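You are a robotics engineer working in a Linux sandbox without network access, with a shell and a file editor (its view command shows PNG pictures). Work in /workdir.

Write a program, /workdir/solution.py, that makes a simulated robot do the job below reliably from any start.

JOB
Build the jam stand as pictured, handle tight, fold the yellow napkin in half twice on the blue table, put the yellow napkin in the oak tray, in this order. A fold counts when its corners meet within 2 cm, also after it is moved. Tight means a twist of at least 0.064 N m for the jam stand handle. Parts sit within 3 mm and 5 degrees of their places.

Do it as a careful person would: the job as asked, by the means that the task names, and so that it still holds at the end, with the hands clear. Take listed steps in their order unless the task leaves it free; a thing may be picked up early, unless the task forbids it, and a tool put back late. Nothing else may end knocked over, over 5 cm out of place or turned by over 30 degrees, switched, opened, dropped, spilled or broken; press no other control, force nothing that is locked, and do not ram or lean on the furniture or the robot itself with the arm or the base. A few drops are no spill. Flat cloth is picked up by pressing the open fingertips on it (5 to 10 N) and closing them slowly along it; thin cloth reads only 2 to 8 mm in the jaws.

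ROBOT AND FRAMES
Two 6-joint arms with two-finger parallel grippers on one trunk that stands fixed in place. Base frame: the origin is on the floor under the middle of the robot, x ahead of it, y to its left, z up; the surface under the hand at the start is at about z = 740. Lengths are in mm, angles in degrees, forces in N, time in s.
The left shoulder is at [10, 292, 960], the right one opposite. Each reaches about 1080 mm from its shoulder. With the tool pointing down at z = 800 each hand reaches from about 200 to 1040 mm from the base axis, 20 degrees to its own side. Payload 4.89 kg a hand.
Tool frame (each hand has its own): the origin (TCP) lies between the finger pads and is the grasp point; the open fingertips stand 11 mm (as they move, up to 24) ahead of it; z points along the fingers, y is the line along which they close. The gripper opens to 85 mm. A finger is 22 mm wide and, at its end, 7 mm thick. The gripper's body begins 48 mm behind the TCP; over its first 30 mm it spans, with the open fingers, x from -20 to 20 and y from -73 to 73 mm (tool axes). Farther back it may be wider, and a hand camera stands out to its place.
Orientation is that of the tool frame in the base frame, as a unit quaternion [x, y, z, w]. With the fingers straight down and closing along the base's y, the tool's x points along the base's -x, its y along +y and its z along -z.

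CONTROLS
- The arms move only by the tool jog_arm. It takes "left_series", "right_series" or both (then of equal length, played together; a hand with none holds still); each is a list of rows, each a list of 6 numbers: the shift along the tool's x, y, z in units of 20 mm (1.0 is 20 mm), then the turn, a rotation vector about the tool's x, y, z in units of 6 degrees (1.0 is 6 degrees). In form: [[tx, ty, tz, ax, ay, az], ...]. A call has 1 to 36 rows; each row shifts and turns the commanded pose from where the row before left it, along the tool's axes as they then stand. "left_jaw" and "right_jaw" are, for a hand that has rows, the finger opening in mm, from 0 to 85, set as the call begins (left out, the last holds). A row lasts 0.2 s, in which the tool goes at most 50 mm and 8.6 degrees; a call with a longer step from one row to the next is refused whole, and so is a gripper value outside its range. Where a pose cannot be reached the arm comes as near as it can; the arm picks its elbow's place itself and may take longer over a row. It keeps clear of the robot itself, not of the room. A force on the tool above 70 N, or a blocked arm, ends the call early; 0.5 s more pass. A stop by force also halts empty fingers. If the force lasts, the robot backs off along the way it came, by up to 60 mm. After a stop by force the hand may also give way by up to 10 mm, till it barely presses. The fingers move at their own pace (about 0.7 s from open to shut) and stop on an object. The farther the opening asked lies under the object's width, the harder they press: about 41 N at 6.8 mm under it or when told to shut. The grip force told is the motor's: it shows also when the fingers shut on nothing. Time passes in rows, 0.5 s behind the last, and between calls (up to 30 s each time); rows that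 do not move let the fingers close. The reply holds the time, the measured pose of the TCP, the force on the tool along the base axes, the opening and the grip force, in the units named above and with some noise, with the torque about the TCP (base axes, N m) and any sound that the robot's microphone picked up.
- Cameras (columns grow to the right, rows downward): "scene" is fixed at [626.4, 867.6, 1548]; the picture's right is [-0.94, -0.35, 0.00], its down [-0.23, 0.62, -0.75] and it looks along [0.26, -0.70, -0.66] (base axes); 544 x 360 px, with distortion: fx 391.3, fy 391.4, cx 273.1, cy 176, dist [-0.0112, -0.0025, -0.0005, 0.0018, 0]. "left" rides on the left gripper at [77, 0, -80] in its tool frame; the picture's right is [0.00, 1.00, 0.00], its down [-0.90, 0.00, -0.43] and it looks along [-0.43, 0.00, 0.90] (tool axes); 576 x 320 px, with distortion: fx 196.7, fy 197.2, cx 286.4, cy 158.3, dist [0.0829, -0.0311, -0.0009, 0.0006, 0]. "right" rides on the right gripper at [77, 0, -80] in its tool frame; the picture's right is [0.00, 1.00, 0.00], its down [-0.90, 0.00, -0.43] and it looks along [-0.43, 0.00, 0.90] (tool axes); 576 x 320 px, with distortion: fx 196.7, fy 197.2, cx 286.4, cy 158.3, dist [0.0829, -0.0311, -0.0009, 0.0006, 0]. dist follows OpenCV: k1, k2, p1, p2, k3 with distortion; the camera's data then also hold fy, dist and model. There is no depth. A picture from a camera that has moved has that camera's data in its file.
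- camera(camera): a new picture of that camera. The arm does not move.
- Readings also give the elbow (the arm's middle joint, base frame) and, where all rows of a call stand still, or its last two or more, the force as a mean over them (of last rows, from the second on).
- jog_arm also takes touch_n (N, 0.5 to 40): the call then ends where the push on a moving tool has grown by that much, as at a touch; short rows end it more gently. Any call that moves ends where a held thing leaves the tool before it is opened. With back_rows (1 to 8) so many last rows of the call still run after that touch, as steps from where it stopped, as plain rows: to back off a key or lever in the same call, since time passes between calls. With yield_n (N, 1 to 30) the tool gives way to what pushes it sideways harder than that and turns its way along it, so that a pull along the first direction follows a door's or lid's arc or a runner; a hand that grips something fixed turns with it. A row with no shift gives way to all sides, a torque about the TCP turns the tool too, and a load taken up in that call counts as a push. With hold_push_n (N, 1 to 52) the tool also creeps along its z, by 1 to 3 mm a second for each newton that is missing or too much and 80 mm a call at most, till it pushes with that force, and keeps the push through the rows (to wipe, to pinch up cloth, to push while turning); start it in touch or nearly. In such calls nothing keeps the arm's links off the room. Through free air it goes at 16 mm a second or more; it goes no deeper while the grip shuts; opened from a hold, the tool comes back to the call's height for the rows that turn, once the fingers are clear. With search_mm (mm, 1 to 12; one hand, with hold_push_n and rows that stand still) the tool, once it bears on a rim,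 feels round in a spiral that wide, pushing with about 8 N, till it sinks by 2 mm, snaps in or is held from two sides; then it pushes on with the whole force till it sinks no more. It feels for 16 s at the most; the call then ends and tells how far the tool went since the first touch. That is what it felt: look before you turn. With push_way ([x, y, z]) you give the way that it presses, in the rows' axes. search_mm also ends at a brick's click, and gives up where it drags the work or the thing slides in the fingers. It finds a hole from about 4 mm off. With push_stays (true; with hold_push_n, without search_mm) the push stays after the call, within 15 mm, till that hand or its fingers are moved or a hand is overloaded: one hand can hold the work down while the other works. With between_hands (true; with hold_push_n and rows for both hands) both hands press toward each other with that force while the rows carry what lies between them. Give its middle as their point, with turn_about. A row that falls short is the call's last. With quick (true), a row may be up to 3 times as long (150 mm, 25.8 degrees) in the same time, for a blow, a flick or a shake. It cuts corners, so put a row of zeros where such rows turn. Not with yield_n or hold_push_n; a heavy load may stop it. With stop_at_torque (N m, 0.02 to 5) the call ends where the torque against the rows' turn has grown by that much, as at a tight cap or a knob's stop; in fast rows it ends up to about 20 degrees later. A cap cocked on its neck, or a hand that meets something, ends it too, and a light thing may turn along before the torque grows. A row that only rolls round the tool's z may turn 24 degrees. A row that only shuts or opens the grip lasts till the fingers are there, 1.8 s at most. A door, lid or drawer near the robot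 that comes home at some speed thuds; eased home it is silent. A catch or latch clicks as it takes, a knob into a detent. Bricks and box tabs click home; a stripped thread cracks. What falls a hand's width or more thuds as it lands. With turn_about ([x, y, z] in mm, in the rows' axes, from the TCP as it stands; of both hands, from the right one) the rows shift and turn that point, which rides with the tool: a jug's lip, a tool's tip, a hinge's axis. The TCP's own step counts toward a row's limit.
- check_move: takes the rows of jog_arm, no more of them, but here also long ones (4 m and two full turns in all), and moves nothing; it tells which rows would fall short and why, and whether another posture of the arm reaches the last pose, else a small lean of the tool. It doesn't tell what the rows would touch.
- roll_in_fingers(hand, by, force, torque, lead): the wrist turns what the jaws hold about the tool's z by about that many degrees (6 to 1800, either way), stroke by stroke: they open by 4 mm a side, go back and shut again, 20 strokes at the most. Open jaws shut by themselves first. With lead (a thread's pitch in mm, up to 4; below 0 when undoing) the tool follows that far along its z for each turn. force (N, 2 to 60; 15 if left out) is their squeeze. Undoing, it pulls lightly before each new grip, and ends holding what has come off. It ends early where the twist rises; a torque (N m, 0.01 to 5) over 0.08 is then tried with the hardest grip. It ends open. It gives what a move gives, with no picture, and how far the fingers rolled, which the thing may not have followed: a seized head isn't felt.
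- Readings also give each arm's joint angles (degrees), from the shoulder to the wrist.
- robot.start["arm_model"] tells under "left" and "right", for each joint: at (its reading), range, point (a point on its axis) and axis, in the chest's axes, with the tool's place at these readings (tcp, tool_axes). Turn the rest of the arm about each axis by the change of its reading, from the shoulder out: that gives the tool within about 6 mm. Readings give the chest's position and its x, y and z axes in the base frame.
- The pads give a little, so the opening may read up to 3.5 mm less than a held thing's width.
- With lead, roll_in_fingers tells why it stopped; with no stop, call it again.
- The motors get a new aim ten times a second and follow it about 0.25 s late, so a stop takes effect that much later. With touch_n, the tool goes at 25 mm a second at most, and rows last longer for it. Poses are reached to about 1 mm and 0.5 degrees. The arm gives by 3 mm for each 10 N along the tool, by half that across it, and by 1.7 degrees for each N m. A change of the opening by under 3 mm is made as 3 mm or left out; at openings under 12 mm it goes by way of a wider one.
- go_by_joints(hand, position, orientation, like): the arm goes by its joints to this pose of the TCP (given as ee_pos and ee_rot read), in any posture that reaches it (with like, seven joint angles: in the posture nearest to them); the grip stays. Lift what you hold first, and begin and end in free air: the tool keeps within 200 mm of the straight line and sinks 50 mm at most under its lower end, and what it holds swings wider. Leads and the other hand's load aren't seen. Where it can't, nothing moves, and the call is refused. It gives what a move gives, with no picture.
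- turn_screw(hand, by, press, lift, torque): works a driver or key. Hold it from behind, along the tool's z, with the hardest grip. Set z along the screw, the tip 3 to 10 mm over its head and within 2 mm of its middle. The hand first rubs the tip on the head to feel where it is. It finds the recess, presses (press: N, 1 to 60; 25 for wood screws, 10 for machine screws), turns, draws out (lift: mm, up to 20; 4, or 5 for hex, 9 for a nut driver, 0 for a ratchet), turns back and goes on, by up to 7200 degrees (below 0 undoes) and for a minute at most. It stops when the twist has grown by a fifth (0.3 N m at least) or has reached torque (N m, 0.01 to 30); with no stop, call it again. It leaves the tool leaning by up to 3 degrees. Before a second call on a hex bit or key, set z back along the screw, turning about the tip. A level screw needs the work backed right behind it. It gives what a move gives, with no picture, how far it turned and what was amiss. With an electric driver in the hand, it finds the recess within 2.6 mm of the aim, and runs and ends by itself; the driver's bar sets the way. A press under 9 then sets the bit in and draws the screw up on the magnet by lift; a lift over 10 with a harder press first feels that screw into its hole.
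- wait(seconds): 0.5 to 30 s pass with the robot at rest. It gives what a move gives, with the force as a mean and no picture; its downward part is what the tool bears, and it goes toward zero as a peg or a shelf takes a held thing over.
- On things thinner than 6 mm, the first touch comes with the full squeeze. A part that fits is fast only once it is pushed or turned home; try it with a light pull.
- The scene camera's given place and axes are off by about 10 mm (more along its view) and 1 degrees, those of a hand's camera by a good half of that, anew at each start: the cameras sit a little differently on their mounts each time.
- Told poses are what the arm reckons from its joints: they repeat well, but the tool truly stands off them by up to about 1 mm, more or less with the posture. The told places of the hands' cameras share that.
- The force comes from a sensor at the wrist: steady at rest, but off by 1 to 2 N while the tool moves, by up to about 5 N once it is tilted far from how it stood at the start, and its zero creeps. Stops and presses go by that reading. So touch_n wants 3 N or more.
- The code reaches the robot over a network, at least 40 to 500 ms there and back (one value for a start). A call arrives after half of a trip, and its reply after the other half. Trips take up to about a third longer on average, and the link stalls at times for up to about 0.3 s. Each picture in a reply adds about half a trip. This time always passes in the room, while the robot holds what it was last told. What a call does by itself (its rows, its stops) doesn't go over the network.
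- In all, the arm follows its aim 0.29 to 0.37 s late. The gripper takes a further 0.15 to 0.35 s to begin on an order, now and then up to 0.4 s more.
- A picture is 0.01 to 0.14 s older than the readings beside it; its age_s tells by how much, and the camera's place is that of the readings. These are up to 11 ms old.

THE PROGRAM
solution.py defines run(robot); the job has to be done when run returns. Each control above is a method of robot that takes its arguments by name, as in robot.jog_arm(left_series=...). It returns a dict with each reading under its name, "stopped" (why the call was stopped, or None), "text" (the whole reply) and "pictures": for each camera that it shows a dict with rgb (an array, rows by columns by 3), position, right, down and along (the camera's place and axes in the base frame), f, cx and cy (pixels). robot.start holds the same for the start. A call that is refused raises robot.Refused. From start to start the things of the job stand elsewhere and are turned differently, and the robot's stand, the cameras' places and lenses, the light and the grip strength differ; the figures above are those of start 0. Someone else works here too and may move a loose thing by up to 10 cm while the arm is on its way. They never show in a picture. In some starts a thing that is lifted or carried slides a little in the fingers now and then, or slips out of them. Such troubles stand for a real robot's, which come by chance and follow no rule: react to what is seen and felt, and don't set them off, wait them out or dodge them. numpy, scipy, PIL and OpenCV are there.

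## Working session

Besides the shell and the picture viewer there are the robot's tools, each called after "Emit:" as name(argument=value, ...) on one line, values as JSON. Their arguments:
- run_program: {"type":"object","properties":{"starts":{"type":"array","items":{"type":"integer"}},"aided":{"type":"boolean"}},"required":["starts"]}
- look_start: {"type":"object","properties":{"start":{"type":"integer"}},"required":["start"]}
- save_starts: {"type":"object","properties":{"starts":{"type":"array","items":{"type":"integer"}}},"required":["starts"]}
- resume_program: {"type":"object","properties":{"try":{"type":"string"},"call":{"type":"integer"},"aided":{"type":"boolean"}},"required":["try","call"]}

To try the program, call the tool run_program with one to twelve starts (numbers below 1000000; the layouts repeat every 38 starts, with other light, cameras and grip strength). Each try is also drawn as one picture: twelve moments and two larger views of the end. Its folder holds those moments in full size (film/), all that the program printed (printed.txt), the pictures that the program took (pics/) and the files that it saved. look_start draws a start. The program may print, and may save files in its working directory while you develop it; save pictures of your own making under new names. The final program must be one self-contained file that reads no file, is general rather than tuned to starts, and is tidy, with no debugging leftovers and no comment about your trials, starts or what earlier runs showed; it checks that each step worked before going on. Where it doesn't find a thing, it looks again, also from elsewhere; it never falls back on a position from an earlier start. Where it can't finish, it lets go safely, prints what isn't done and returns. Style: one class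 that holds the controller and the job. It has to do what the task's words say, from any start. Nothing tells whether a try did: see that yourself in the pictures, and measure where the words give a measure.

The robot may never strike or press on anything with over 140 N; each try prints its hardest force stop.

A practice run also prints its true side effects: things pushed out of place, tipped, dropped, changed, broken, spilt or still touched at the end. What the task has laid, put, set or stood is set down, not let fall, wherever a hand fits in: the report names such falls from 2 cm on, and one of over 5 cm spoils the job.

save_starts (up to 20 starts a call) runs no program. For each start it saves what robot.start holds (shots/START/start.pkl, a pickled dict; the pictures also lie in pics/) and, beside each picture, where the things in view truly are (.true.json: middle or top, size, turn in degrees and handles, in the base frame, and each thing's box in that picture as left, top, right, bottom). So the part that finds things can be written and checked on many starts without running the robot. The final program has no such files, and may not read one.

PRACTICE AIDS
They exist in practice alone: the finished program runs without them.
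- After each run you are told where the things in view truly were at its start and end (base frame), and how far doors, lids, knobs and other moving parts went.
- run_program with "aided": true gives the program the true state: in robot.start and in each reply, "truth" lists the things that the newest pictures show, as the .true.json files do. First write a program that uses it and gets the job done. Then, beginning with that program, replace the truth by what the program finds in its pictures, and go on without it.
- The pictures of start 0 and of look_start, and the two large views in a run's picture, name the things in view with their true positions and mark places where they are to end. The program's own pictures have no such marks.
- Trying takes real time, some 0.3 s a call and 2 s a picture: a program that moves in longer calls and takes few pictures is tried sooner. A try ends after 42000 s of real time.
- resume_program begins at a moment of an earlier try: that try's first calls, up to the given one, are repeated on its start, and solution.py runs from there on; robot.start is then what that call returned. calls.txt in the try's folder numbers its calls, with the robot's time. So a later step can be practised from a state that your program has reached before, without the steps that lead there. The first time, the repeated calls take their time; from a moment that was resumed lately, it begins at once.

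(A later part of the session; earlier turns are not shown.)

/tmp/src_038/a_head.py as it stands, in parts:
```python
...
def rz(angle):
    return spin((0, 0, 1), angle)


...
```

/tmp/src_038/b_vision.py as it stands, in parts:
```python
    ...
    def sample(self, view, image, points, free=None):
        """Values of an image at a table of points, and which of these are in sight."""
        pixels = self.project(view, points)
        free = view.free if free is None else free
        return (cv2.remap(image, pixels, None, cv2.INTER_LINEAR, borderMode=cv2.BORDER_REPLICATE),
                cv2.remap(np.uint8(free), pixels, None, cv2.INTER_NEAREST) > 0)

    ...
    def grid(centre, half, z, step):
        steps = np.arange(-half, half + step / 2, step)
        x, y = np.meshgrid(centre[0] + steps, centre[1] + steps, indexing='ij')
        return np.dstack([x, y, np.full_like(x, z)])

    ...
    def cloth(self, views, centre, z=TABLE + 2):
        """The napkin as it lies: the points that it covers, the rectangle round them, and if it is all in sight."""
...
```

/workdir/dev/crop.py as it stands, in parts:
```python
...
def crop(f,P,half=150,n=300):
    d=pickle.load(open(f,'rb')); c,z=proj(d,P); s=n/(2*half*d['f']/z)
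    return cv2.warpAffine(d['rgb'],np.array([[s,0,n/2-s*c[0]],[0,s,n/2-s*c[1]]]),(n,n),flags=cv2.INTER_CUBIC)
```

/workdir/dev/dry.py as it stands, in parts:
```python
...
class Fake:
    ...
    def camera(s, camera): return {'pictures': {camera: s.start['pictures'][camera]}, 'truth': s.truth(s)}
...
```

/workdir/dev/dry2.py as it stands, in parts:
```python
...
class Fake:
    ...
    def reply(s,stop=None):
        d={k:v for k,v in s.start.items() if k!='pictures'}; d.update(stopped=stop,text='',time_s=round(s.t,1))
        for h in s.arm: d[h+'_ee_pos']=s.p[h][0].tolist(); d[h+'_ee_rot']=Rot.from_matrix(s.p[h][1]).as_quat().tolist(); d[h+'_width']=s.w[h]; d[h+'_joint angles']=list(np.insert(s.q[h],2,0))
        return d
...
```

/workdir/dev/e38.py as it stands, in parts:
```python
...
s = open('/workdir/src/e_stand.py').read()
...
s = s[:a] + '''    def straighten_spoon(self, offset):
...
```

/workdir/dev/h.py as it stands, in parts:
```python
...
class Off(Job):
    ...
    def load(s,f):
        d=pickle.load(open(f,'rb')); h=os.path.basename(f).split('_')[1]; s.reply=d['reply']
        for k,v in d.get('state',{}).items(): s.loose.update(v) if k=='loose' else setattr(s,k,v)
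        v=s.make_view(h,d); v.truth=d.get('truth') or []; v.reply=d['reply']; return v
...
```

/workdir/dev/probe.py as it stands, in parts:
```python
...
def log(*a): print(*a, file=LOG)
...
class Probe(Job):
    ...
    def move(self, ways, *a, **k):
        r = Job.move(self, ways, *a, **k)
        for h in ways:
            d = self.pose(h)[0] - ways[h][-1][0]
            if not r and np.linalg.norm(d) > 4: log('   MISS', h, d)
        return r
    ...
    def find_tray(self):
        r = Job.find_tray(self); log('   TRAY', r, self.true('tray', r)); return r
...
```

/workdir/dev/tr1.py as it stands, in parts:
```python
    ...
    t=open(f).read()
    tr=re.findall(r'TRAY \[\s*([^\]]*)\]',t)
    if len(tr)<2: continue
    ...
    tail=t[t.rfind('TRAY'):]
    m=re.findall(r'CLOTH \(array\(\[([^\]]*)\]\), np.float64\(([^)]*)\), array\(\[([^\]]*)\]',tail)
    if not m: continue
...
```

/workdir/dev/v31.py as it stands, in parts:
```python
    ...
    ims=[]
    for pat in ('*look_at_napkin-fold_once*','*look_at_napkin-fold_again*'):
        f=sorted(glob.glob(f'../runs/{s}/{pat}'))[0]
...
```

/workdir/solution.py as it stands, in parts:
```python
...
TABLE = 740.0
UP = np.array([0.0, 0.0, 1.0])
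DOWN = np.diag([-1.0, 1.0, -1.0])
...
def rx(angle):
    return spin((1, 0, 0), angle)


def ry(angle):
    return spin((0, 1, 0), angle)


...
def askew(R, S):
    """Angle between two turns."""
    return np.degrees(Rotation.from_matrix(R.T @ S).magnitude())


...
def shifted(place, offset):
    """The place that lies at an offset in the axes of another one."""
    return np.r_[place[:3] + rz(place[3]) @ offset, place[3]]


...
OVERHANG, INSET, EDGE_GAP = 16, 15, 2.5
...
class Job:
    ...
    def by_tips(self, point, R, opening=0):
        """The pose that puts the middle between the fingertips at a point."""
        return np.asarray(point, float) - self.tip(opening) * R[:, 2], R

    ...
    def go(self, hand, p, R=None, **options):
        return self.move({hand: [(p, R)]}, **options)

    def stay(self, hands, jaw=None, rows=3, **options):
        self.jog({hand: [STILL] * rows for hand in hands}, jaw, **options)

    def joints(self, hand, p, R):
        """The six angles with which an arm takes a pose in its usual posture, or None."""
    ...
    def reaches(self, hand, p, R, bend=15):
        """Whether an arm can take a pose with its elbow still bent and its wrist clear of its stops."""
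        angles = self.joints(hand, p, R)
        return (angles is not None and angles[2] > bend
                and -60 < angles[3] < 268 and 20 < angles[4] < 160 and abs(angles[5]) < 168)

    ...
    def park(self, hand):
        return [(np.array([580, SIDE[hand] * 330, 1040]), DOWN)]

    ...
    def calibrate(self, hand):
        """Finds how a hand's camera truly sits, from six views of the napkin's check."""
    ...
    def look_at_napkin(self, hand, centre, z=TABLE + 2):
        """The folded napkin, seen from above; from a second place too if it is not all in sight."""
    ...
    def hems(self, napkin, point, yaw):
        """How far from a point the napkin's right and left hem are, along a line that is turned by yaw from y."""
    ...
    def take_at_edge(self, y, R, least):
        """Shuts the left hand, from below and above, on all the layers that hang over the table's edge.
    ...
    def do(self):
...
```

View /tmp/o.png

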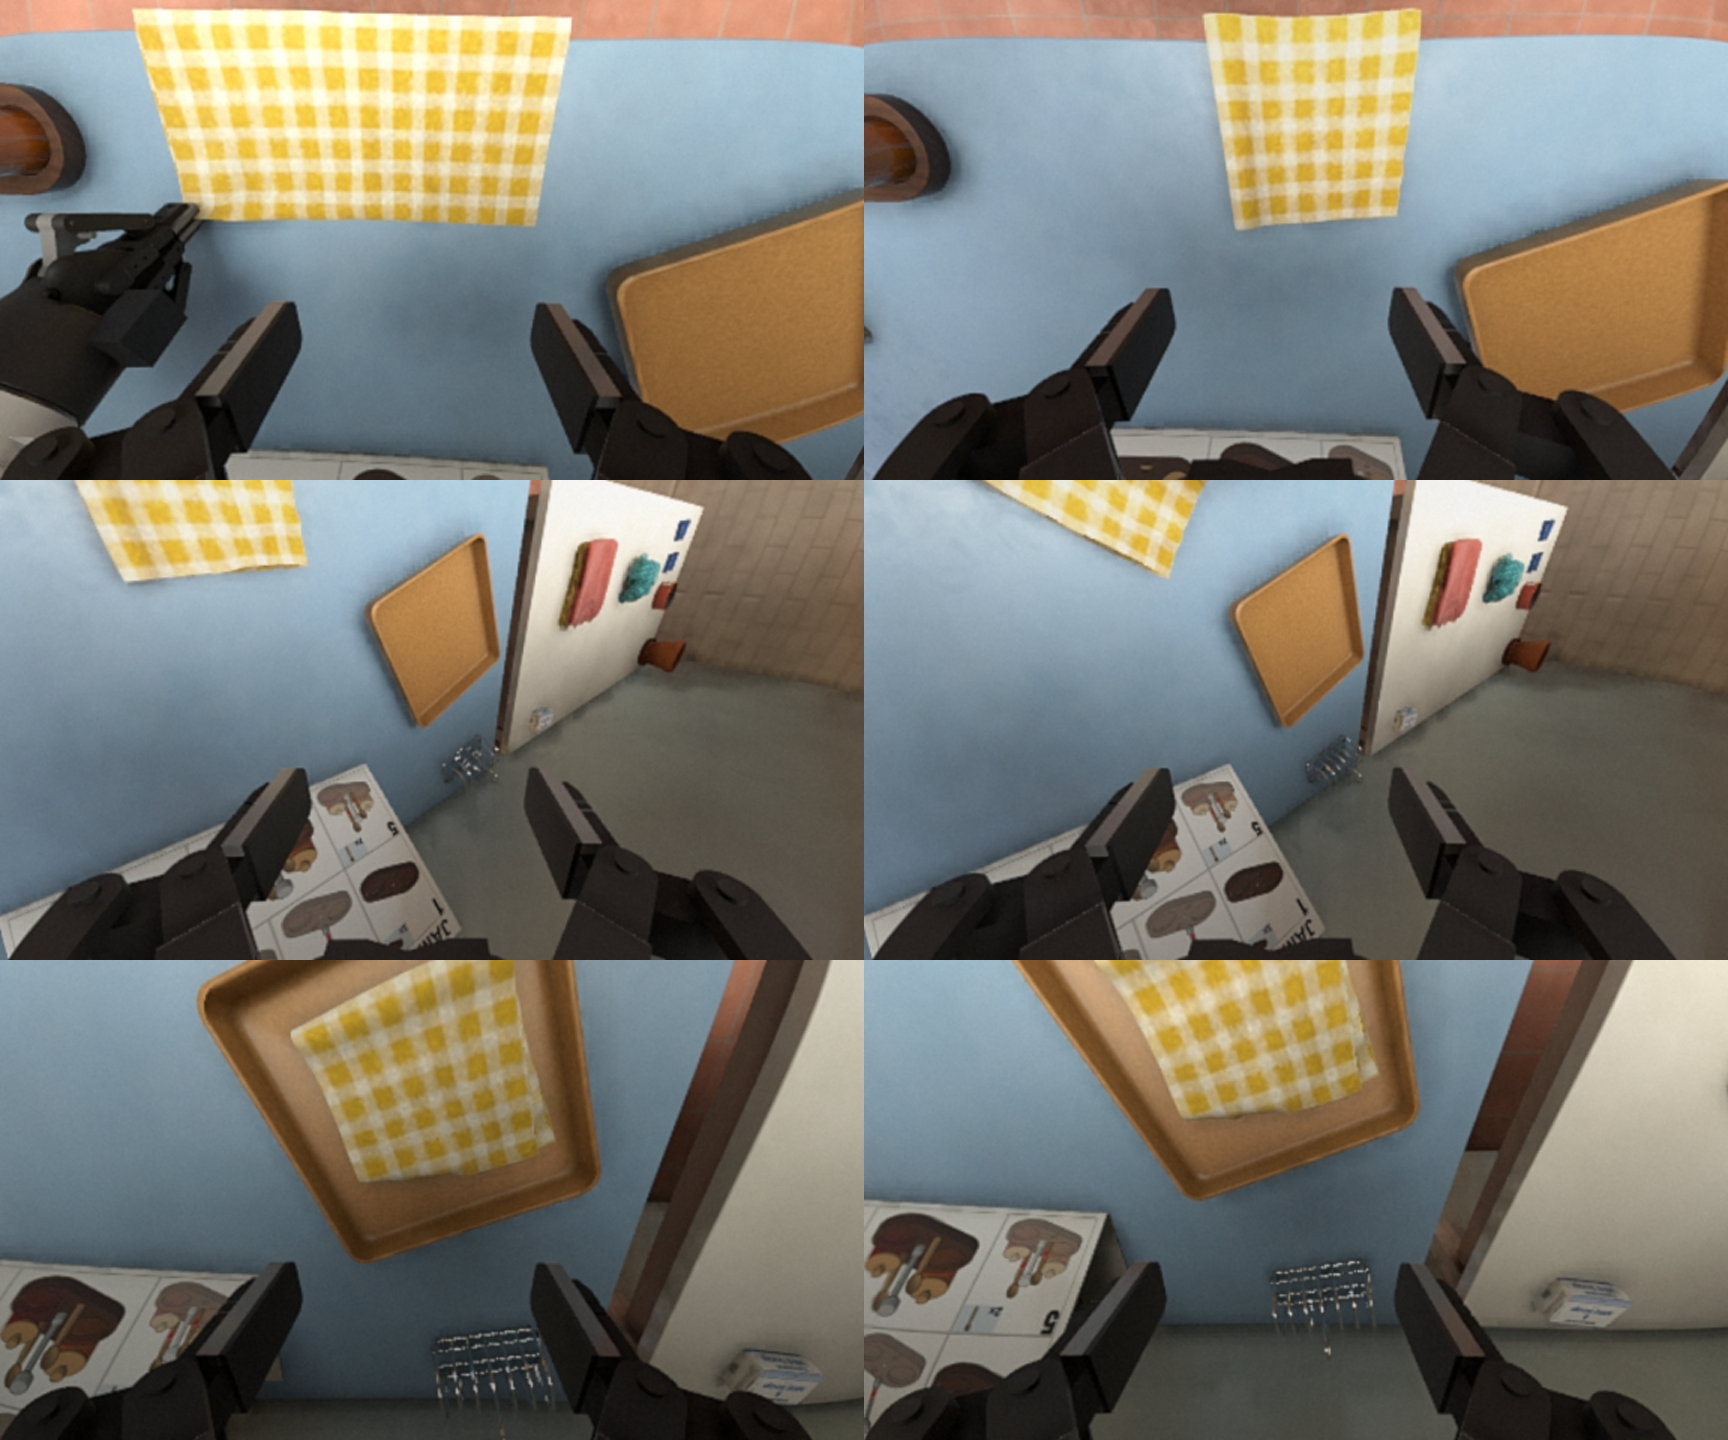

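```bash
cd /workdir/dev; cat > v44.py <<'E'
from h import *
from PIL import Image
import re
tiles=[]
for d in sys.argv[1:]:
    row=[]
    for pat,z,half in (('*look_at_napkin-fold_again*',744,115),('*look_at_napkin-lay_in_tray*',748,135)):
        f=sorted(glob.glob('../runs/%s/p%s.pkl'%(d,pat)))[0]
        j=Off(); v=j.load(f)
        c=j.cloth([v],v.eye,z).centre
        pts=j.grid(c,half,z,half/200)
        im=j.sample(v,v.rgb,pts)[0].astype(np.uint8)[::-1,::-1].copy()
        cv2.putText(im,d,(5,18),0,.6,(255,0,0),2); row.append(im[:400,:400])
    tiles.append(np.vstack(row))
Image.fromarray(np.hstack(tiles)).save('/tmp/o.png')
E
python v44.py 039_start3011 038_start3007 039_start3007 038_start3011 039_start3010; for f in ../runs/03[489]_*/log.txt; do echo -n "${f:8:13} "; grep -A1 "LOOK right look_at_napkin<fold_again" $f | grep CLOTH | head -1 | tr -s ' ' | sed 's/np.float64//; s/array//g' | tr -d '\n'; grep -A1 "LOOK left look_at_napkin<lay" $f | grep CLOTH | tail -1 | tr -s ' '| sed 's/np.float64//; s/array//g'; done
```

```text
034_start2012  CLOTH (([678.5, 118.2, 742. ]), (-1.1), ([156.8, 177.3]), np.True_) CLOTH (([796.6, 438.7, 748. ]), (10.4), ([176. , 179.7]), np.False_)
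034_start2013  CLOTH (([679.8, 119.7, 742. ]), (-1.6), ([159.3, 177.2]), np.True_) CLOTH (([824. , 447.6, 748. ]), (-20.5), ([178.5, 178.6]), np.False_)
034_start2014  CLOTH (([678.6, 120.1, 742. ]), (-2.3), ([159.3, 177.8]), np.True_) CLOTH (([895.5, 434. , 748. ]), (1.1), ([173.4, 178.6]), np.False_)
034_start2015  CLOTH (([678.9, 118.6, 742. ]), (-0.7), ([158.3, 178.5]), np.True_) CLOTH (([804.3, 433.9, 748. ]), (-4.2), ([177.5, 179.5]), np.False_)
034_start2016  CLOTH (([682.5, 117.2, 742. ]), (-0.0), ([159.6, 176.2]), np.True_) CLOTH (([915.2, 401.6, 748. ]), (-11.2), ([174.5, 179.8]), np.True_)
034_start2017  CLOTH (([677.8, 121.2, 742. ]), (-0.0), ([152.1, 177.7]), np.True_) CLOTH (([936.5, 429.6, 748. ]), (-27.2), ([167.9, 173.3]), np.False_)
034_start2018  CLOTH (([679.5, 118.7, 742. ]), (-1.1), ([157.7, 177.2]), np.True_) CLOTH (([759.7, 421.1, 748. ]), (1.4), ([177.4, 180.6]), np.True_)
034_start2019  CLOTH (([682. , 117.2, 742. ]), (-0.0), ([159.7, 176.3]), np.True_) CLOTH (([878.8, 412. , 748. ]), (20.1), ([175.5, 177.3]), np.False_)
034_start2020  CLOTH (([681.5, 115.9, 742. ]), (-0.0), ([158.1, 176.2]), np.True_) CLOTH (([895.9, 422.8, 748. ]), (12.7), ([172.6, 177.8]), np.False_)
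034_start2021  CLOTH (([680.5, 117.4, 742. ]), (-0.0), ([156.6, 176.2]), np.True_) CLOTH (([874. , 399.8, 748. ]), (-3.0), ([174.9, 180.3]), np.True_)
034_start2022  CLOTH (([679.2, 118.9, 742. ]), (-1.9), ([159.5, 176.8]), np.True_) CLOTH (([951.8, 394.2, 748. ]), (-0.8), ([173.3, 179.4]), np.True_)
034_start2023  CLOTH (([680.2, 117.4, 742. ]), (-0.0), ([158.1, 177.7]), np.True_) CLOTH (([868.4, 437.2, 748. ]), (19.1), ([174.8, 178.1]), np.False_)
038_start3000  CLOTH (([682.4, 114.4, 742. ]), (0.8), ([162.8, 177.5]), np.True_) CLOTH (([796.7, 436.9, 748. ]), (12.5), ([176.3, 179.7]), np.False_)
038_start3001  CLOTH (([683.2, 115.3, 742. ]), (-0.0), ([161.1, 176.2]), np.True_) CLOTH (([824.6, 444.5, 748. ]), (-20.0), ([175.5, 177.8]), np.False_)
038_start3002  CLOTH (([680.2, 116.9, 742. ]), (-0.6), ([158.1, 177.4]), np.True_) CLOTH (([893.4, 434.5, 748. ]), (1.7), ([174.1, 179.7]), np.True_)
038_start3003  CLOTH (([681.2, 115.7, 742. ]), (-0.0), ([158.1, 177.7]), np.True_) CLOTH (([806.2, 429.7, 748. ]), (-2.1), ([175. , 178.6]), np.True_)
038_start3004  CLOTH (([677.5, 120. , 742. ]), (-2.7), ([159.2, 177.6]), np.True_) CLOTH (([917.3, 401.1, 748. ]), (-11.7), ([175.7, 179.3]), np.True_)
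038_start3005  CLOTH (([682.2, 121.6, 742. ]), (3.5), ([167.6, 170.5]), np.True_) CLOTH (([942.6, 380.6, 748. ]), (-0.7), ([173.7, 182.2]), np.True_)
038_start3006  CLOTH (([680.2, 118.7, 742. ]), (-0.0), ([158.1, 179.2]), np.True_) CLOTH (([757.1, 418.3, 748. ]), (3.6), ([176.1, 179.8]), np.True_)
038_start3007  CLOTH (([681.4, 116.3, 742. ]), (1.6), ([162.3, 177.1]), np.True_) CLOTH (([877.4, 420.3, 748. ]), (17.5), ([173.4, 191.7]), np.False_)
038_start3008  CLOTH (([678.2, 117.4, 742. ]), (-2.0), ([158.7, 177. ]), np.True_) CLOTH (([892.9, 424.8, 748. ]), (11.3), ([175.3, 180.3]), np.False_)
038_start3009  CLOTH (([684.7, 119.8, 742. ]), (2.6), ([169. , 179.2]), np.True_) CLOTH (([870.8, 398.3, 748. ]), (-1.7), ([176.2, 182.8]), np.False_)
038_start3010 038_start3011  CLOTH (([681.4, 114.5, 742. ]), (1.7), ([161.1, 176.4]), np.True_) CLOTH (([867.7, 436.8, 748. ]), (17.6), ([172.4, 181.2]), np.False_)
039_start2017  CLOTH (([680.7, 118.9, 742. ]), (-1.2), ([159.4, 177.2]), np.True_) CLOTH (([938.1, 377.2, 748. ]), (-2.1), ([173.8, 180.4]), np.True_)
039_start2022  CLOTH (([680.8, 118.3, 742. ]), (-0.5), ([158.1, 176.2]), np.True_) CLOTH (([955.1, 384.6, 748. ]), (-0.0), ([173.2, 179.2]), np.True_)
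039_start2028  CLOTH (([681.2, 116.9, 742. ]), (0.5), ([160.8, 177.6]), np.True_) CLOTH (([937.3, 428.1, 748. ]), (7.6), ([167.9, 179. ]), np.True_)
039_start2033  CLOTH (([682. , 116.4, 742. ]), (-0.0), ([159.6, 177.7]), np.True_) CLOTH (([797. , 384.7, 748. ]), (-19.5), ([176.1, 177.9]), np.False_)
039_start3005  CLOTH (([681.4, 116.7, 742. ]), (2.7), ([164.5, 176. ]), np.True_) CLOTH (([936.9, 374. , 748. ]), (-0.0), ([173.2, 180.7]), np.True_)
039_start3007  CLOTH (([678.8, 118.7, 742. ]), (-1.0), ([155.2, 178.1]), np.True_) CLOTH (([883.1, 402.4, 748. ]), (20.5), ([177. , 178.4]), np.False_)
039_start3010  CLOTH (([680.2, 118. , 742. ]), (-0.8), ([158.5, 176.7]), np.True_) CLOTH (([955.4, 381.7, 748. ]), (-0.0), ([173.2, 180.7]), np.True_)
039_start3011  CLOTH (([682.2, 115.5, 742. ]), (2.2), ([163.6, 177.2]), np.True_) CLOTH (([870.1, 436.8, 748. ]), (19.3), ([169.8, 191. ]), np.False_)
```

View /tmp/o.png

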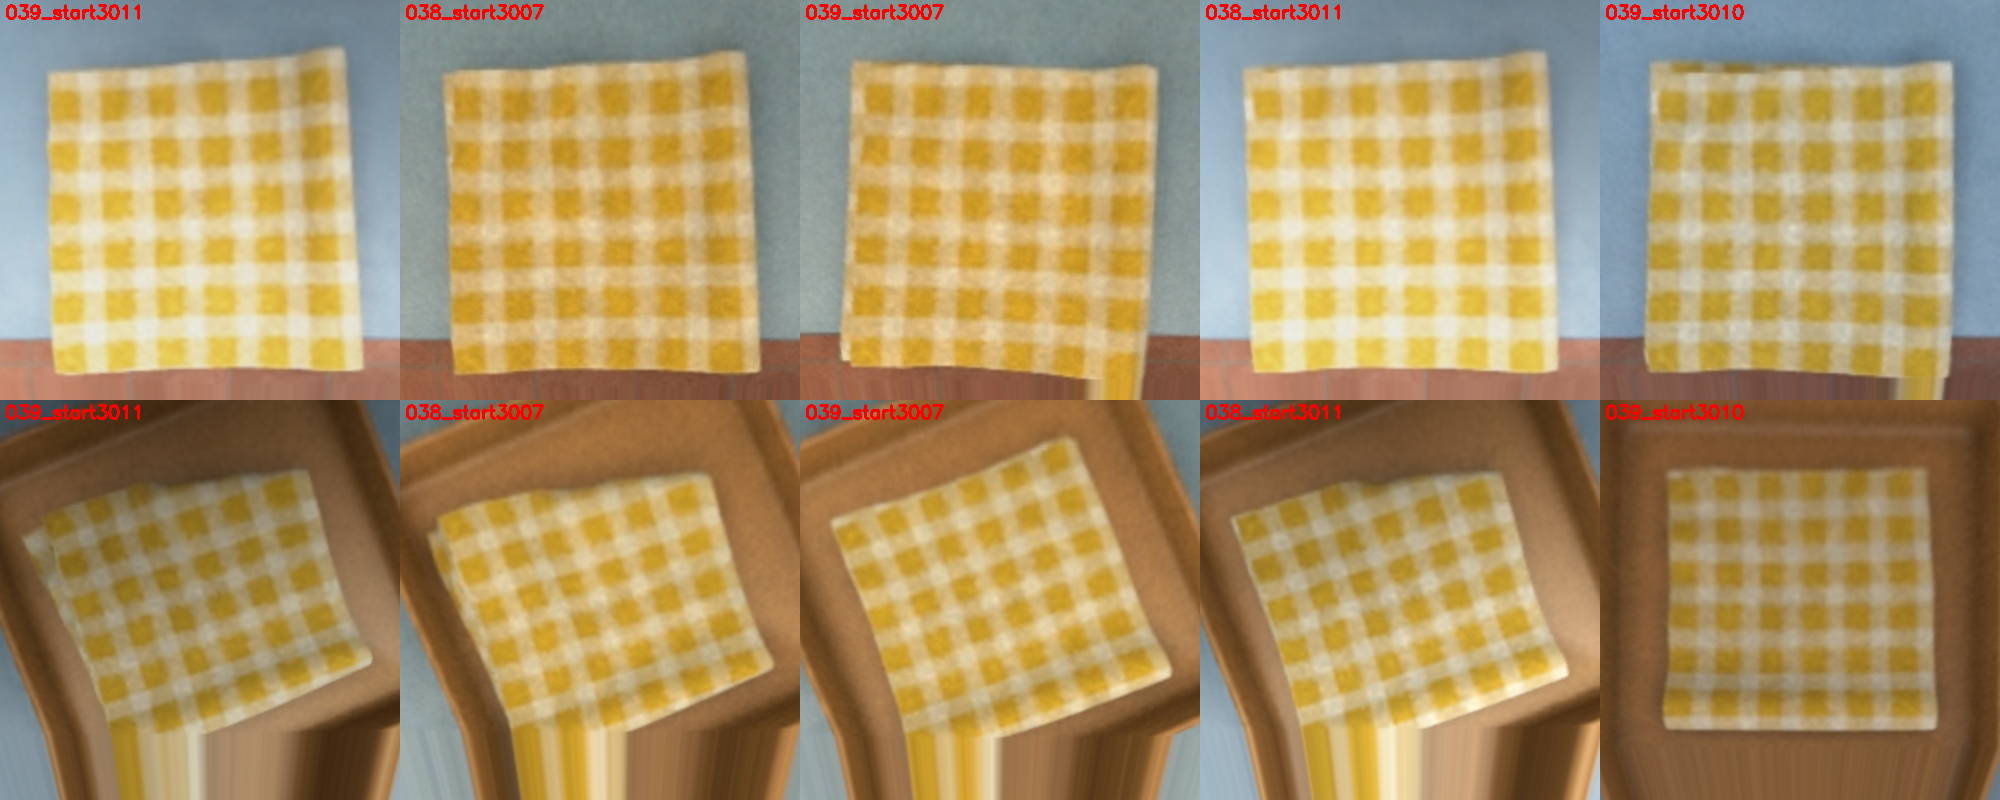

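```bash
cd /workdir/dev; cat > v45.py <<'E'
from h import *
from PIL import Image
import re
tiles=[]
for run in sys.argv[1:]:
  for d in sorted(glob.glob('../runs/%s_*'%run)):
    fs=sorted(glob.glob(d+'/p*look_at_napkin-lay_in_tray*.pkl'))
    if not fs: continue
    t=open(d+'/log.txt').read(); tray=np.array(re.findall(r'TRAY \[\s*([^\]]*)\]',t)[-1].split(),float)
    j=Off(); v=j.load(fs[0])
    pts=j.grid((0,0),125,748,1)@rz(tray[3]).T+np.r_[tray[:2],0]
    im=j.sample(v,v.rgb,pts)[0].astype(np.uint8)[::-1,::-1].copy()
    var=re.findall(r'VAR (\S+)',t)
    cv2.putText(im,'%s %d,%d,%d %s'%(d[8:11]+d[17:],*tray[[0,1,3]],' '.join(var)),(2,12),0,.42,(255,255,255),1); tiles.append((tray[3],im[:250,:250]))
tiles=[t for _,t in sorted(tiles,key=lambda t:t[0])]
n=8 if len(tiles)>12 else 6
tiles+=[tiles[0]*0]*(-len(tiles)%n)
Image.fromarray(np.vstack([np.hstack(tiles[k:k+n]) for k in range(0,len(tiles),n)])).save('/tmp/o.png')
E
python v45.py 037 038 039
```

```text
(no output)
```

View /tmp/o.png

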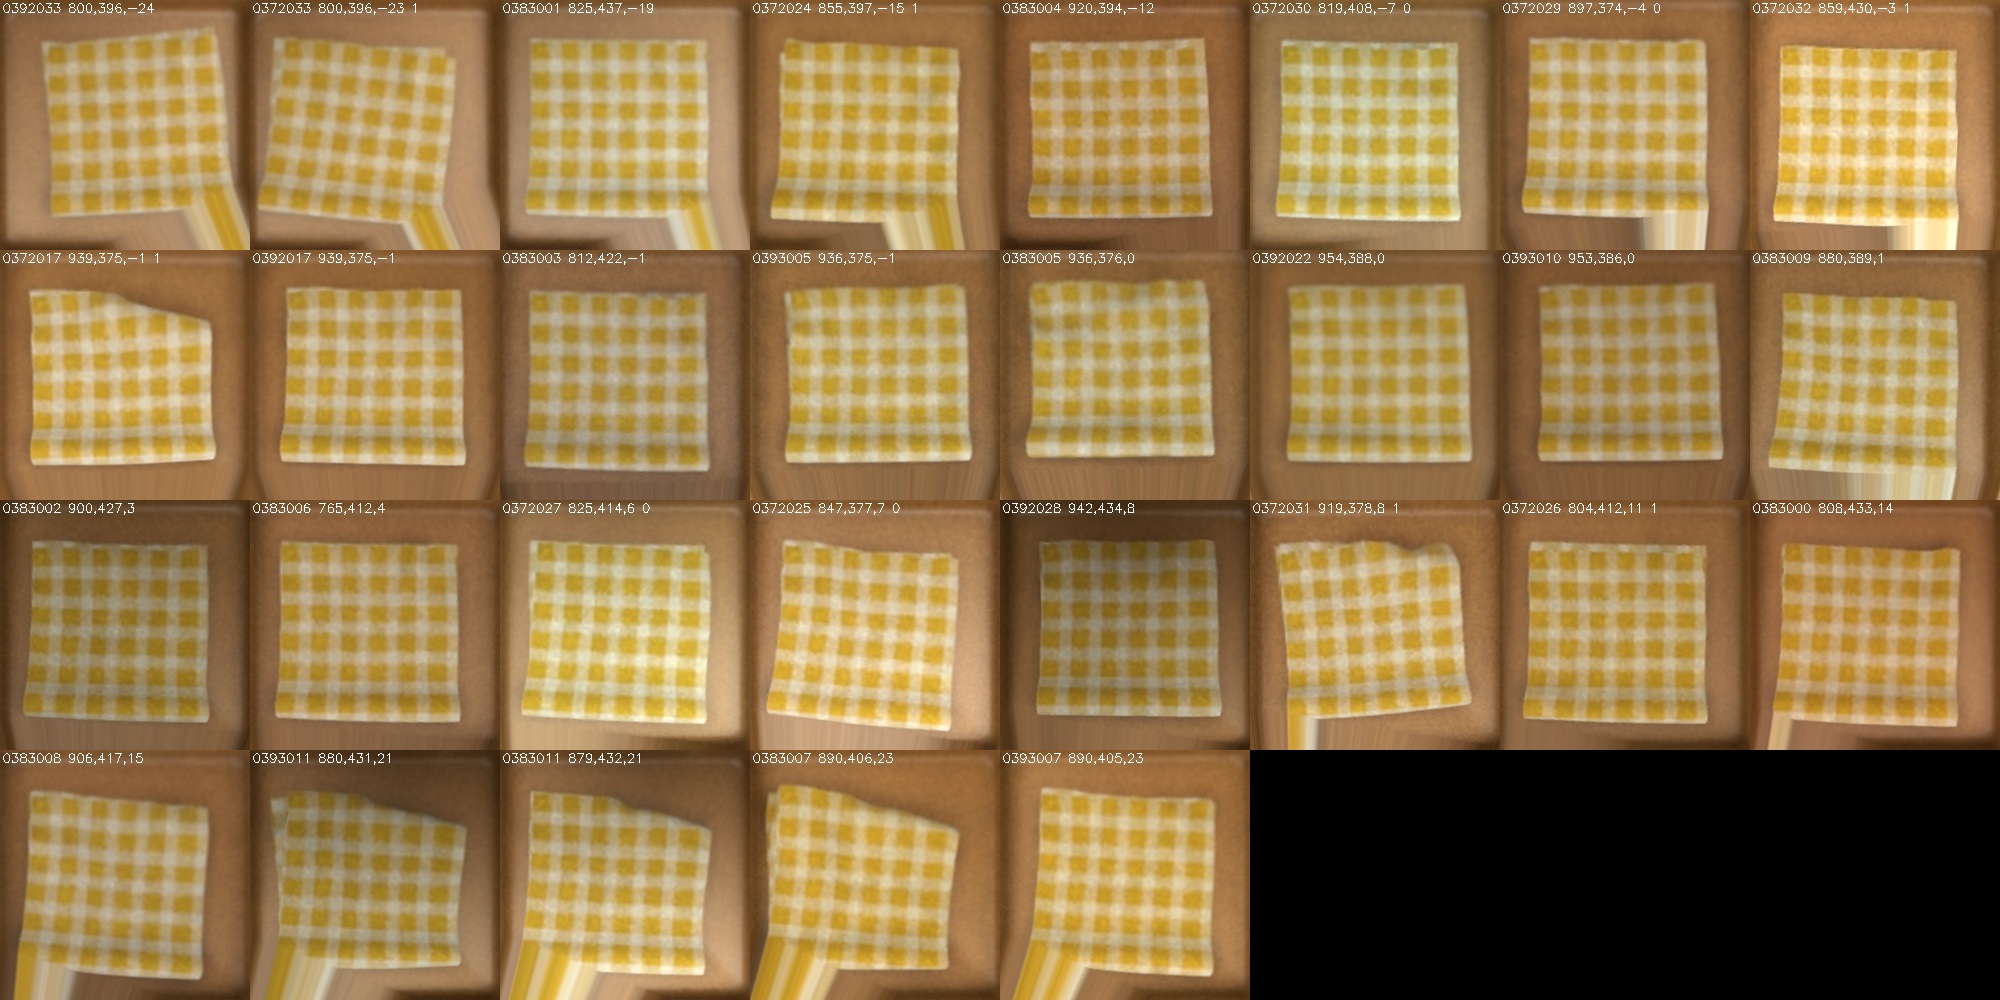

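```bash
cd /workdir/dev; python - <<'E'
from PIL import Image
import numpy as np,glob
rows=[]
for s in ('2017','2031','2025'):
    ims=[Image.open(f).crop((130,0,480,200)).resize((490,280),Image.BICUBIC) for f in sorted(glob.glob('../runs/037_start%s/s_*.png'%s))]
    rows.append(np.hstack([np.array(i) for i in ims]))
Image.fromarray(np.vstack(rows)).save('/tmp/o.png')
E
cat x3.py; cat x6.py
```

```text
class Exp(Probe):
    def build_stand(self):
        v = VARS[which(self.robot)]; log('VAR', v); globals().update(v)
        self.calibrate('right')
    def pinch_up(self, points, turns):
        Job.pinch_up(self, points, turns)
        mid=np.array([835.25,24.25,0]); ex=unit([354.5,43.5,0]); ey=np.array([-ex[1],ex[0],0])
        log('GOT', [(round((points[h] - mid) @ ex, 1), round((points[h] - mid) @ ey, 1), self.width(h)) for h in HANDS], round(self.table_edge, 1))
def run(robot):
    j = Exp(robot)
    try: j.do()
    except Exception: log('FAILED', traceback.format_exc()); print(traceback.format_exc()[-300:])
    log('END', j.reply['time_s'])
from PIL import Image
def snap(robot, tag):
    for cam in ('right',):
        Image.fromarray(robot.camera(camera=cam)['pictures'][cam]['rgb']).save('s_%s_%s.png' % (tag, cam))
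def run(robot):
    d = pickle.load(open('/workdir/runs/034_start2017/p223_right_find_tray-lay_in_tray.pkl','rb'))
    class R:
        start = dict(pickle.load(open('/workdir/shots/3/start.pkl','rb')), **{k: v for k, v in robot.start.items()})
        def __getattr__(s, k): return getattr(robot, k)
    self = Probe(R())
    for k, v in d['state'].items(): setattr(self, k, v)
    tray = np.array([939.7, 376.1, 740., -1.1])
    self.go('right', *self.overlook('right', (700, 230, TABLE), 430, 42), jaw=85)
    snap(robot, '00')
    corner, way_in, yaw = shifted(tray, (66, 66, 5))[:3], rz(45 + tray[3])[:, 0], tray[3]
    lean = next((lean for lean in range(0, 45, 2) if self.reaches('left', corner + 32 * UP, ry(-lean) @ rz(yaw) @ DOWN, 38)), 45)
    R = ry(-lean) @ rz(yaw) @ DOWN
    p0, R0 = self.aim['left']; p1, R1 = self.by_tips(corner - 170 * way_in + 66 * UP, R)
    S = Slerp([0, 1], Rotation.from_matrix([R0, R1]))
    for k in range(1, 8):
        self.go('left', p0 + (p1 - p0) * k / 7, S(k / 7).as_matrix(), step=15)
        snap(robot, '%02d' % k)
```

View /tmp/o.png

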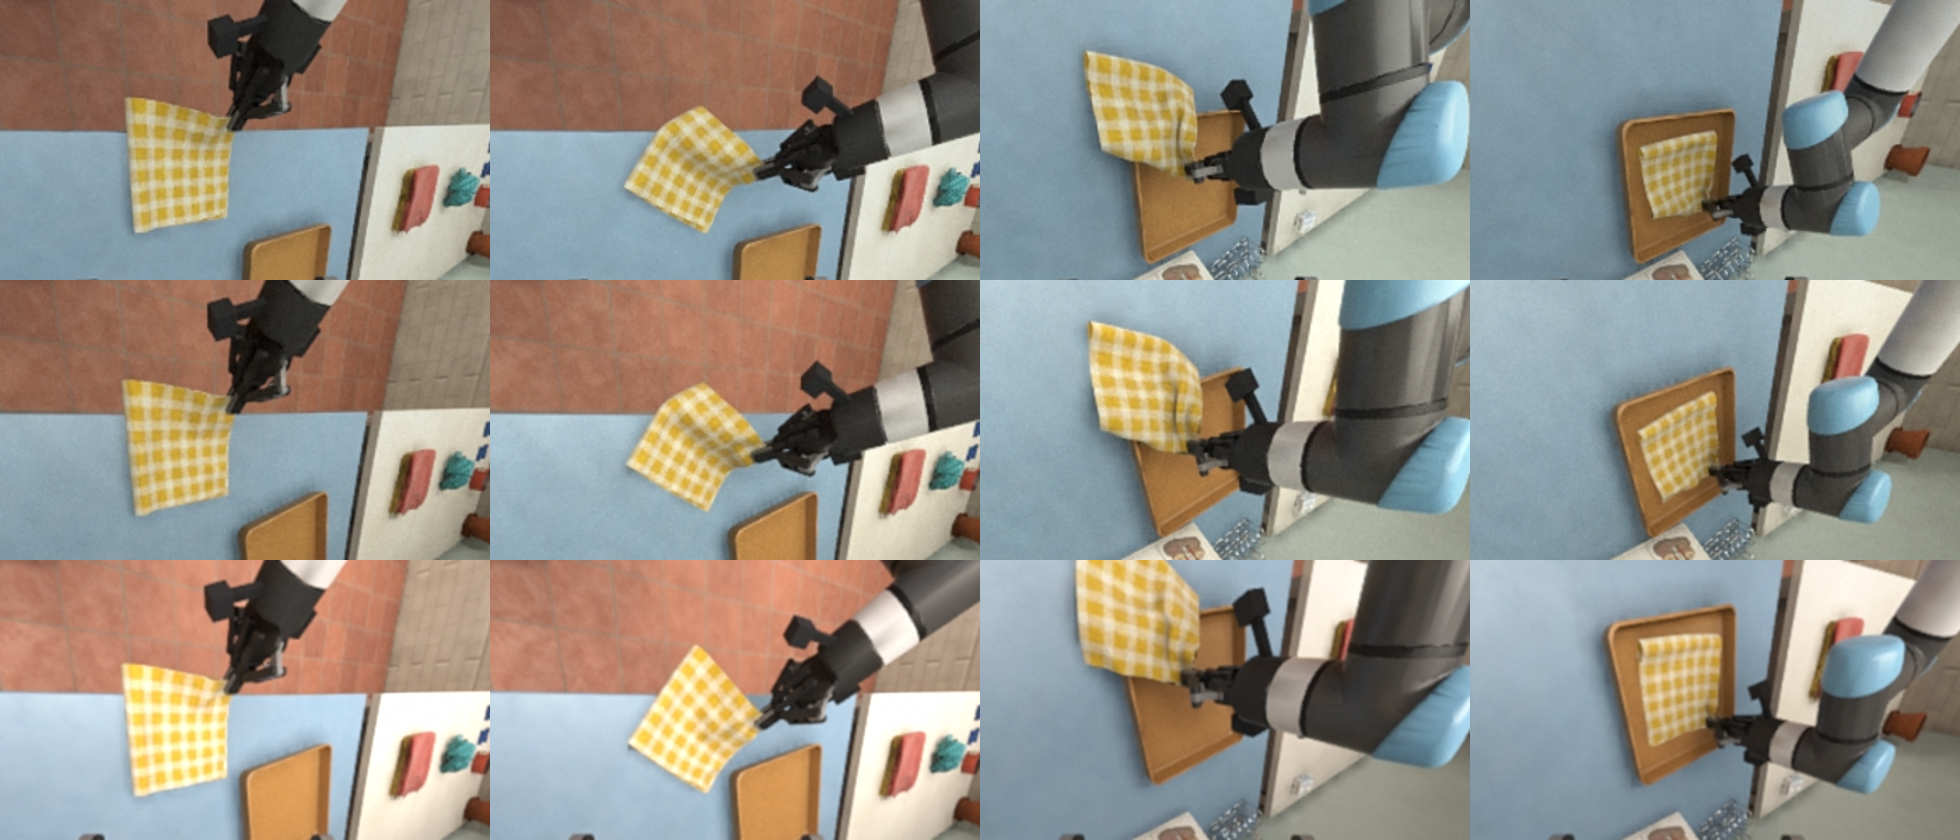

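```bash
cd /workdir; cat > dev/x7.py <<'E'
import os
from PIL import Image
VARS = [dict(h=88, tilt=0), dict(h=68, tilt=40), dict(h=85, tilt=40)]
class Exp(Probe):
    shots = 0
    def build_stand(self):
        self.calibrate('right')
    def snap(self):
        self.shots += 1
        Image.fromarray(self.robot.camera(camera='right')['pictures']['right']['rgb']).save('s_%02d_right.png' % self.shots); self.calls += 1
    def pick(self, key):
        for k in range(99):
            try: os.mkdir('/workdir/ctr/%s_%d' % (key, k)); return k
            except FileExistsError: pass
            except OSError: return int(self.reply['time_s'] * 10)
    def lay_in_tray(self):
        y = self.hems(self.napkin, (self.table_edge + 16, 0), 0)[1] - 2 - INSET
        R = self.aim['left'][1]
        tray = self.find_tray()
        V = SimpleNamespace(**VARS[self.pick(int(tray[1] > 418)) % len(VARS)]); log('VAR', ','.join(map(str, vars(V).values())))
        self.go('left', (530, y, 820), R, jaw=50)
        self.take_at_edge(y, R, 2.3)
        raised, start = ry(-45) @ rz(90) @ DOWN, np.array([self.table_edge, y, TABLE])
        self.move({'left': [self.by_tips(start + (-6, 4, 28), raised),
                            self.by_tips(start + (45, 55, 66), rz(-30) @ raised)]}, step=15)
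        tray = self.find_tray()
        corner, way_in, yaw = shifted(tray, (68, 58, 5))[:3], rz(45 + tray[3])[:, 0], tray[3]
        turns = [ry(-lean) @ rz(yaw) @ DOWN for lean in range(0, 45, 2)]
        R = next((R for R in turns if self.reaches('left', corner + 32 * UP, R, 38)), turns[-1])
        p0, R0 = self.aim['left']; p1, R1 = self.by_tips(corner - 170 * way_in + V.h * UP, rz(yaw) @ rx(-V.tilt) @ DOWN if V.tilt else R)
        S = Slerp([0, 1], Rotation.from_matrix([R0, R1]))
        for k in (0.45, 0.72, 1):
            p = p0 + (p1 - p0) * k; p[2] = p0[2] + (p1[2] - p0[2]) * min(k / 0.45, 1) if not V.tilt else p[2]
            self.go('left', p, S(k).as_matrix(), step=15); self.snap()
        self.move({'left': [self.by_tips(corner - back * way_in + height * UP, R)
                            for back, height in ((90, 30), (0, 8))]}, step=15)
        self.snap()
        self.go('left', *self.by_tips(corner + 11 * UP, R, 14), jaw=14)
        self.stay(['left'], rows=2)
        self.move({'left': [self.by_tips(corner + shift - 30 * R[:, 2], R, 20)
                            for shift in (11 * UP + 8 * way_in, 90 * UP)]}, step=15)
        self.move({'right': self.park('right')})
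        self.napkin = self.look_at_napkin('left', tray, TABLE + 8)
def run(robot):
    j = Exp(robot)
    try: j.do()
    except Exception: log('FAILED', traceback.format_exc()); print(traceback.format_exc()[-300:])
    log('END', j.reply['time_s'])
E
cd dev; python - <<'E'
from h import *
j=Off()
print((rz(22)@rx(-40)@DOWN)[:,2], (rz(-30)@ry(-45)@rz(90)@DOWN)[:,2], askew(rz(60)@rx(-45)@DOWN, rz(-30)@ry(-45)@rz(90)@DOWN))
for tray in ([880,432,740,22],[890,406,740,24],[955,388,740,0],[940,376,740,-1],[765,412,740,4],[800,400,740,-24],[920,395,740,-12]):
    tray=np.array(tray,float); corner=shifted(tray,(68,58,5))[:3]; w=rz(45+tray[3])[:,0]
    for tilt in (0,40):
        p,R=j.by_tips(corner-170*w+85*UP, rz(tray[3])@rx(-tilt)@DOWN); print(tray,tilt,p,j.joints('left',p,R))
E
cd ..; rm -rf ctr; mkdir ctr; chmod 777 ctr; cat src/[a-y]_*.py dev/probe.py dev/x7.py > solution.py; python -m py_compile solution.py
```

```text
[ 0.24 -0.6  -0.77] [ 0.61 -0.35 -0.71] 1.0436692030276769e-14
[880. 432. 740.  22.] 0 [854.9  354.76 854.5 ] [ -4.98  49.04  62.21 111.25  90.    17.03]
[880. 432. 740.  22.] 40 [849.   369.37 848.77] [-17.78  45.95  79.55 129.03  50.13   5.51]
[890. 406. 740.  24.] 0 [867.61 327.94 854.5 ] [ -2.98  51.3   57.95 109.25  90.    21.02]
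[890. 406. 740.  24.] 40 [861.2  342.32 848.77] [-15.41  46.97  78.65 132.77  50.54  11.16]
[955. 388. 740.   0.] 0 [902.79 325.79 854.5 ] [ -2.71  57.1   46.83 103.93  90.    -2.71]
[955. 388. 740.   0.] 40 [902.79 341.54 848.77] [-14.33  59.3   48.92  96.48  51.48 -18.44]
[940. 376. 740.  -1.] 0 [886.71 314.71 854.5 ] [ -1.99  54.57  51.72 106.28  90.    -2.99]
[940. 376. 740.  -1.] 40 [886.99 330.46 848.77] [-13.81  56.97  53.42  98.28  51.58 -19.04]
[765. 412. 740.   4.] 0 [717.26 346.3  854.5 ] [ -5.28  32.09  92.69 124.77  90.    -1.28]
[765. 412. 740.   4.] 40 [716.16 362.01 848.77] [-20.41  34.63  95.47 116.76  51.93 -21.02]
[800. 400. 740. -24.] 0 [727.  364.4 854.5] [ -6.78  32.99  91.15 124.14  90.   -30.78]
[800. 400. 740. -24.] 40 [733.41 378.79 848.77] [-18.17  44.27  73.24  88.11  61.55 -49.78]
[920. 395. 740. -12.] 0 [856.   345.01 854.5 ] [ -4.26  49.31  61.71 111.02  90.   -16.26]
[920. 395. 740. -12.] 40 [859.27 360.41 848.77] [-15.56  57.56  49.9   86.25  55.26 -34.26]
```

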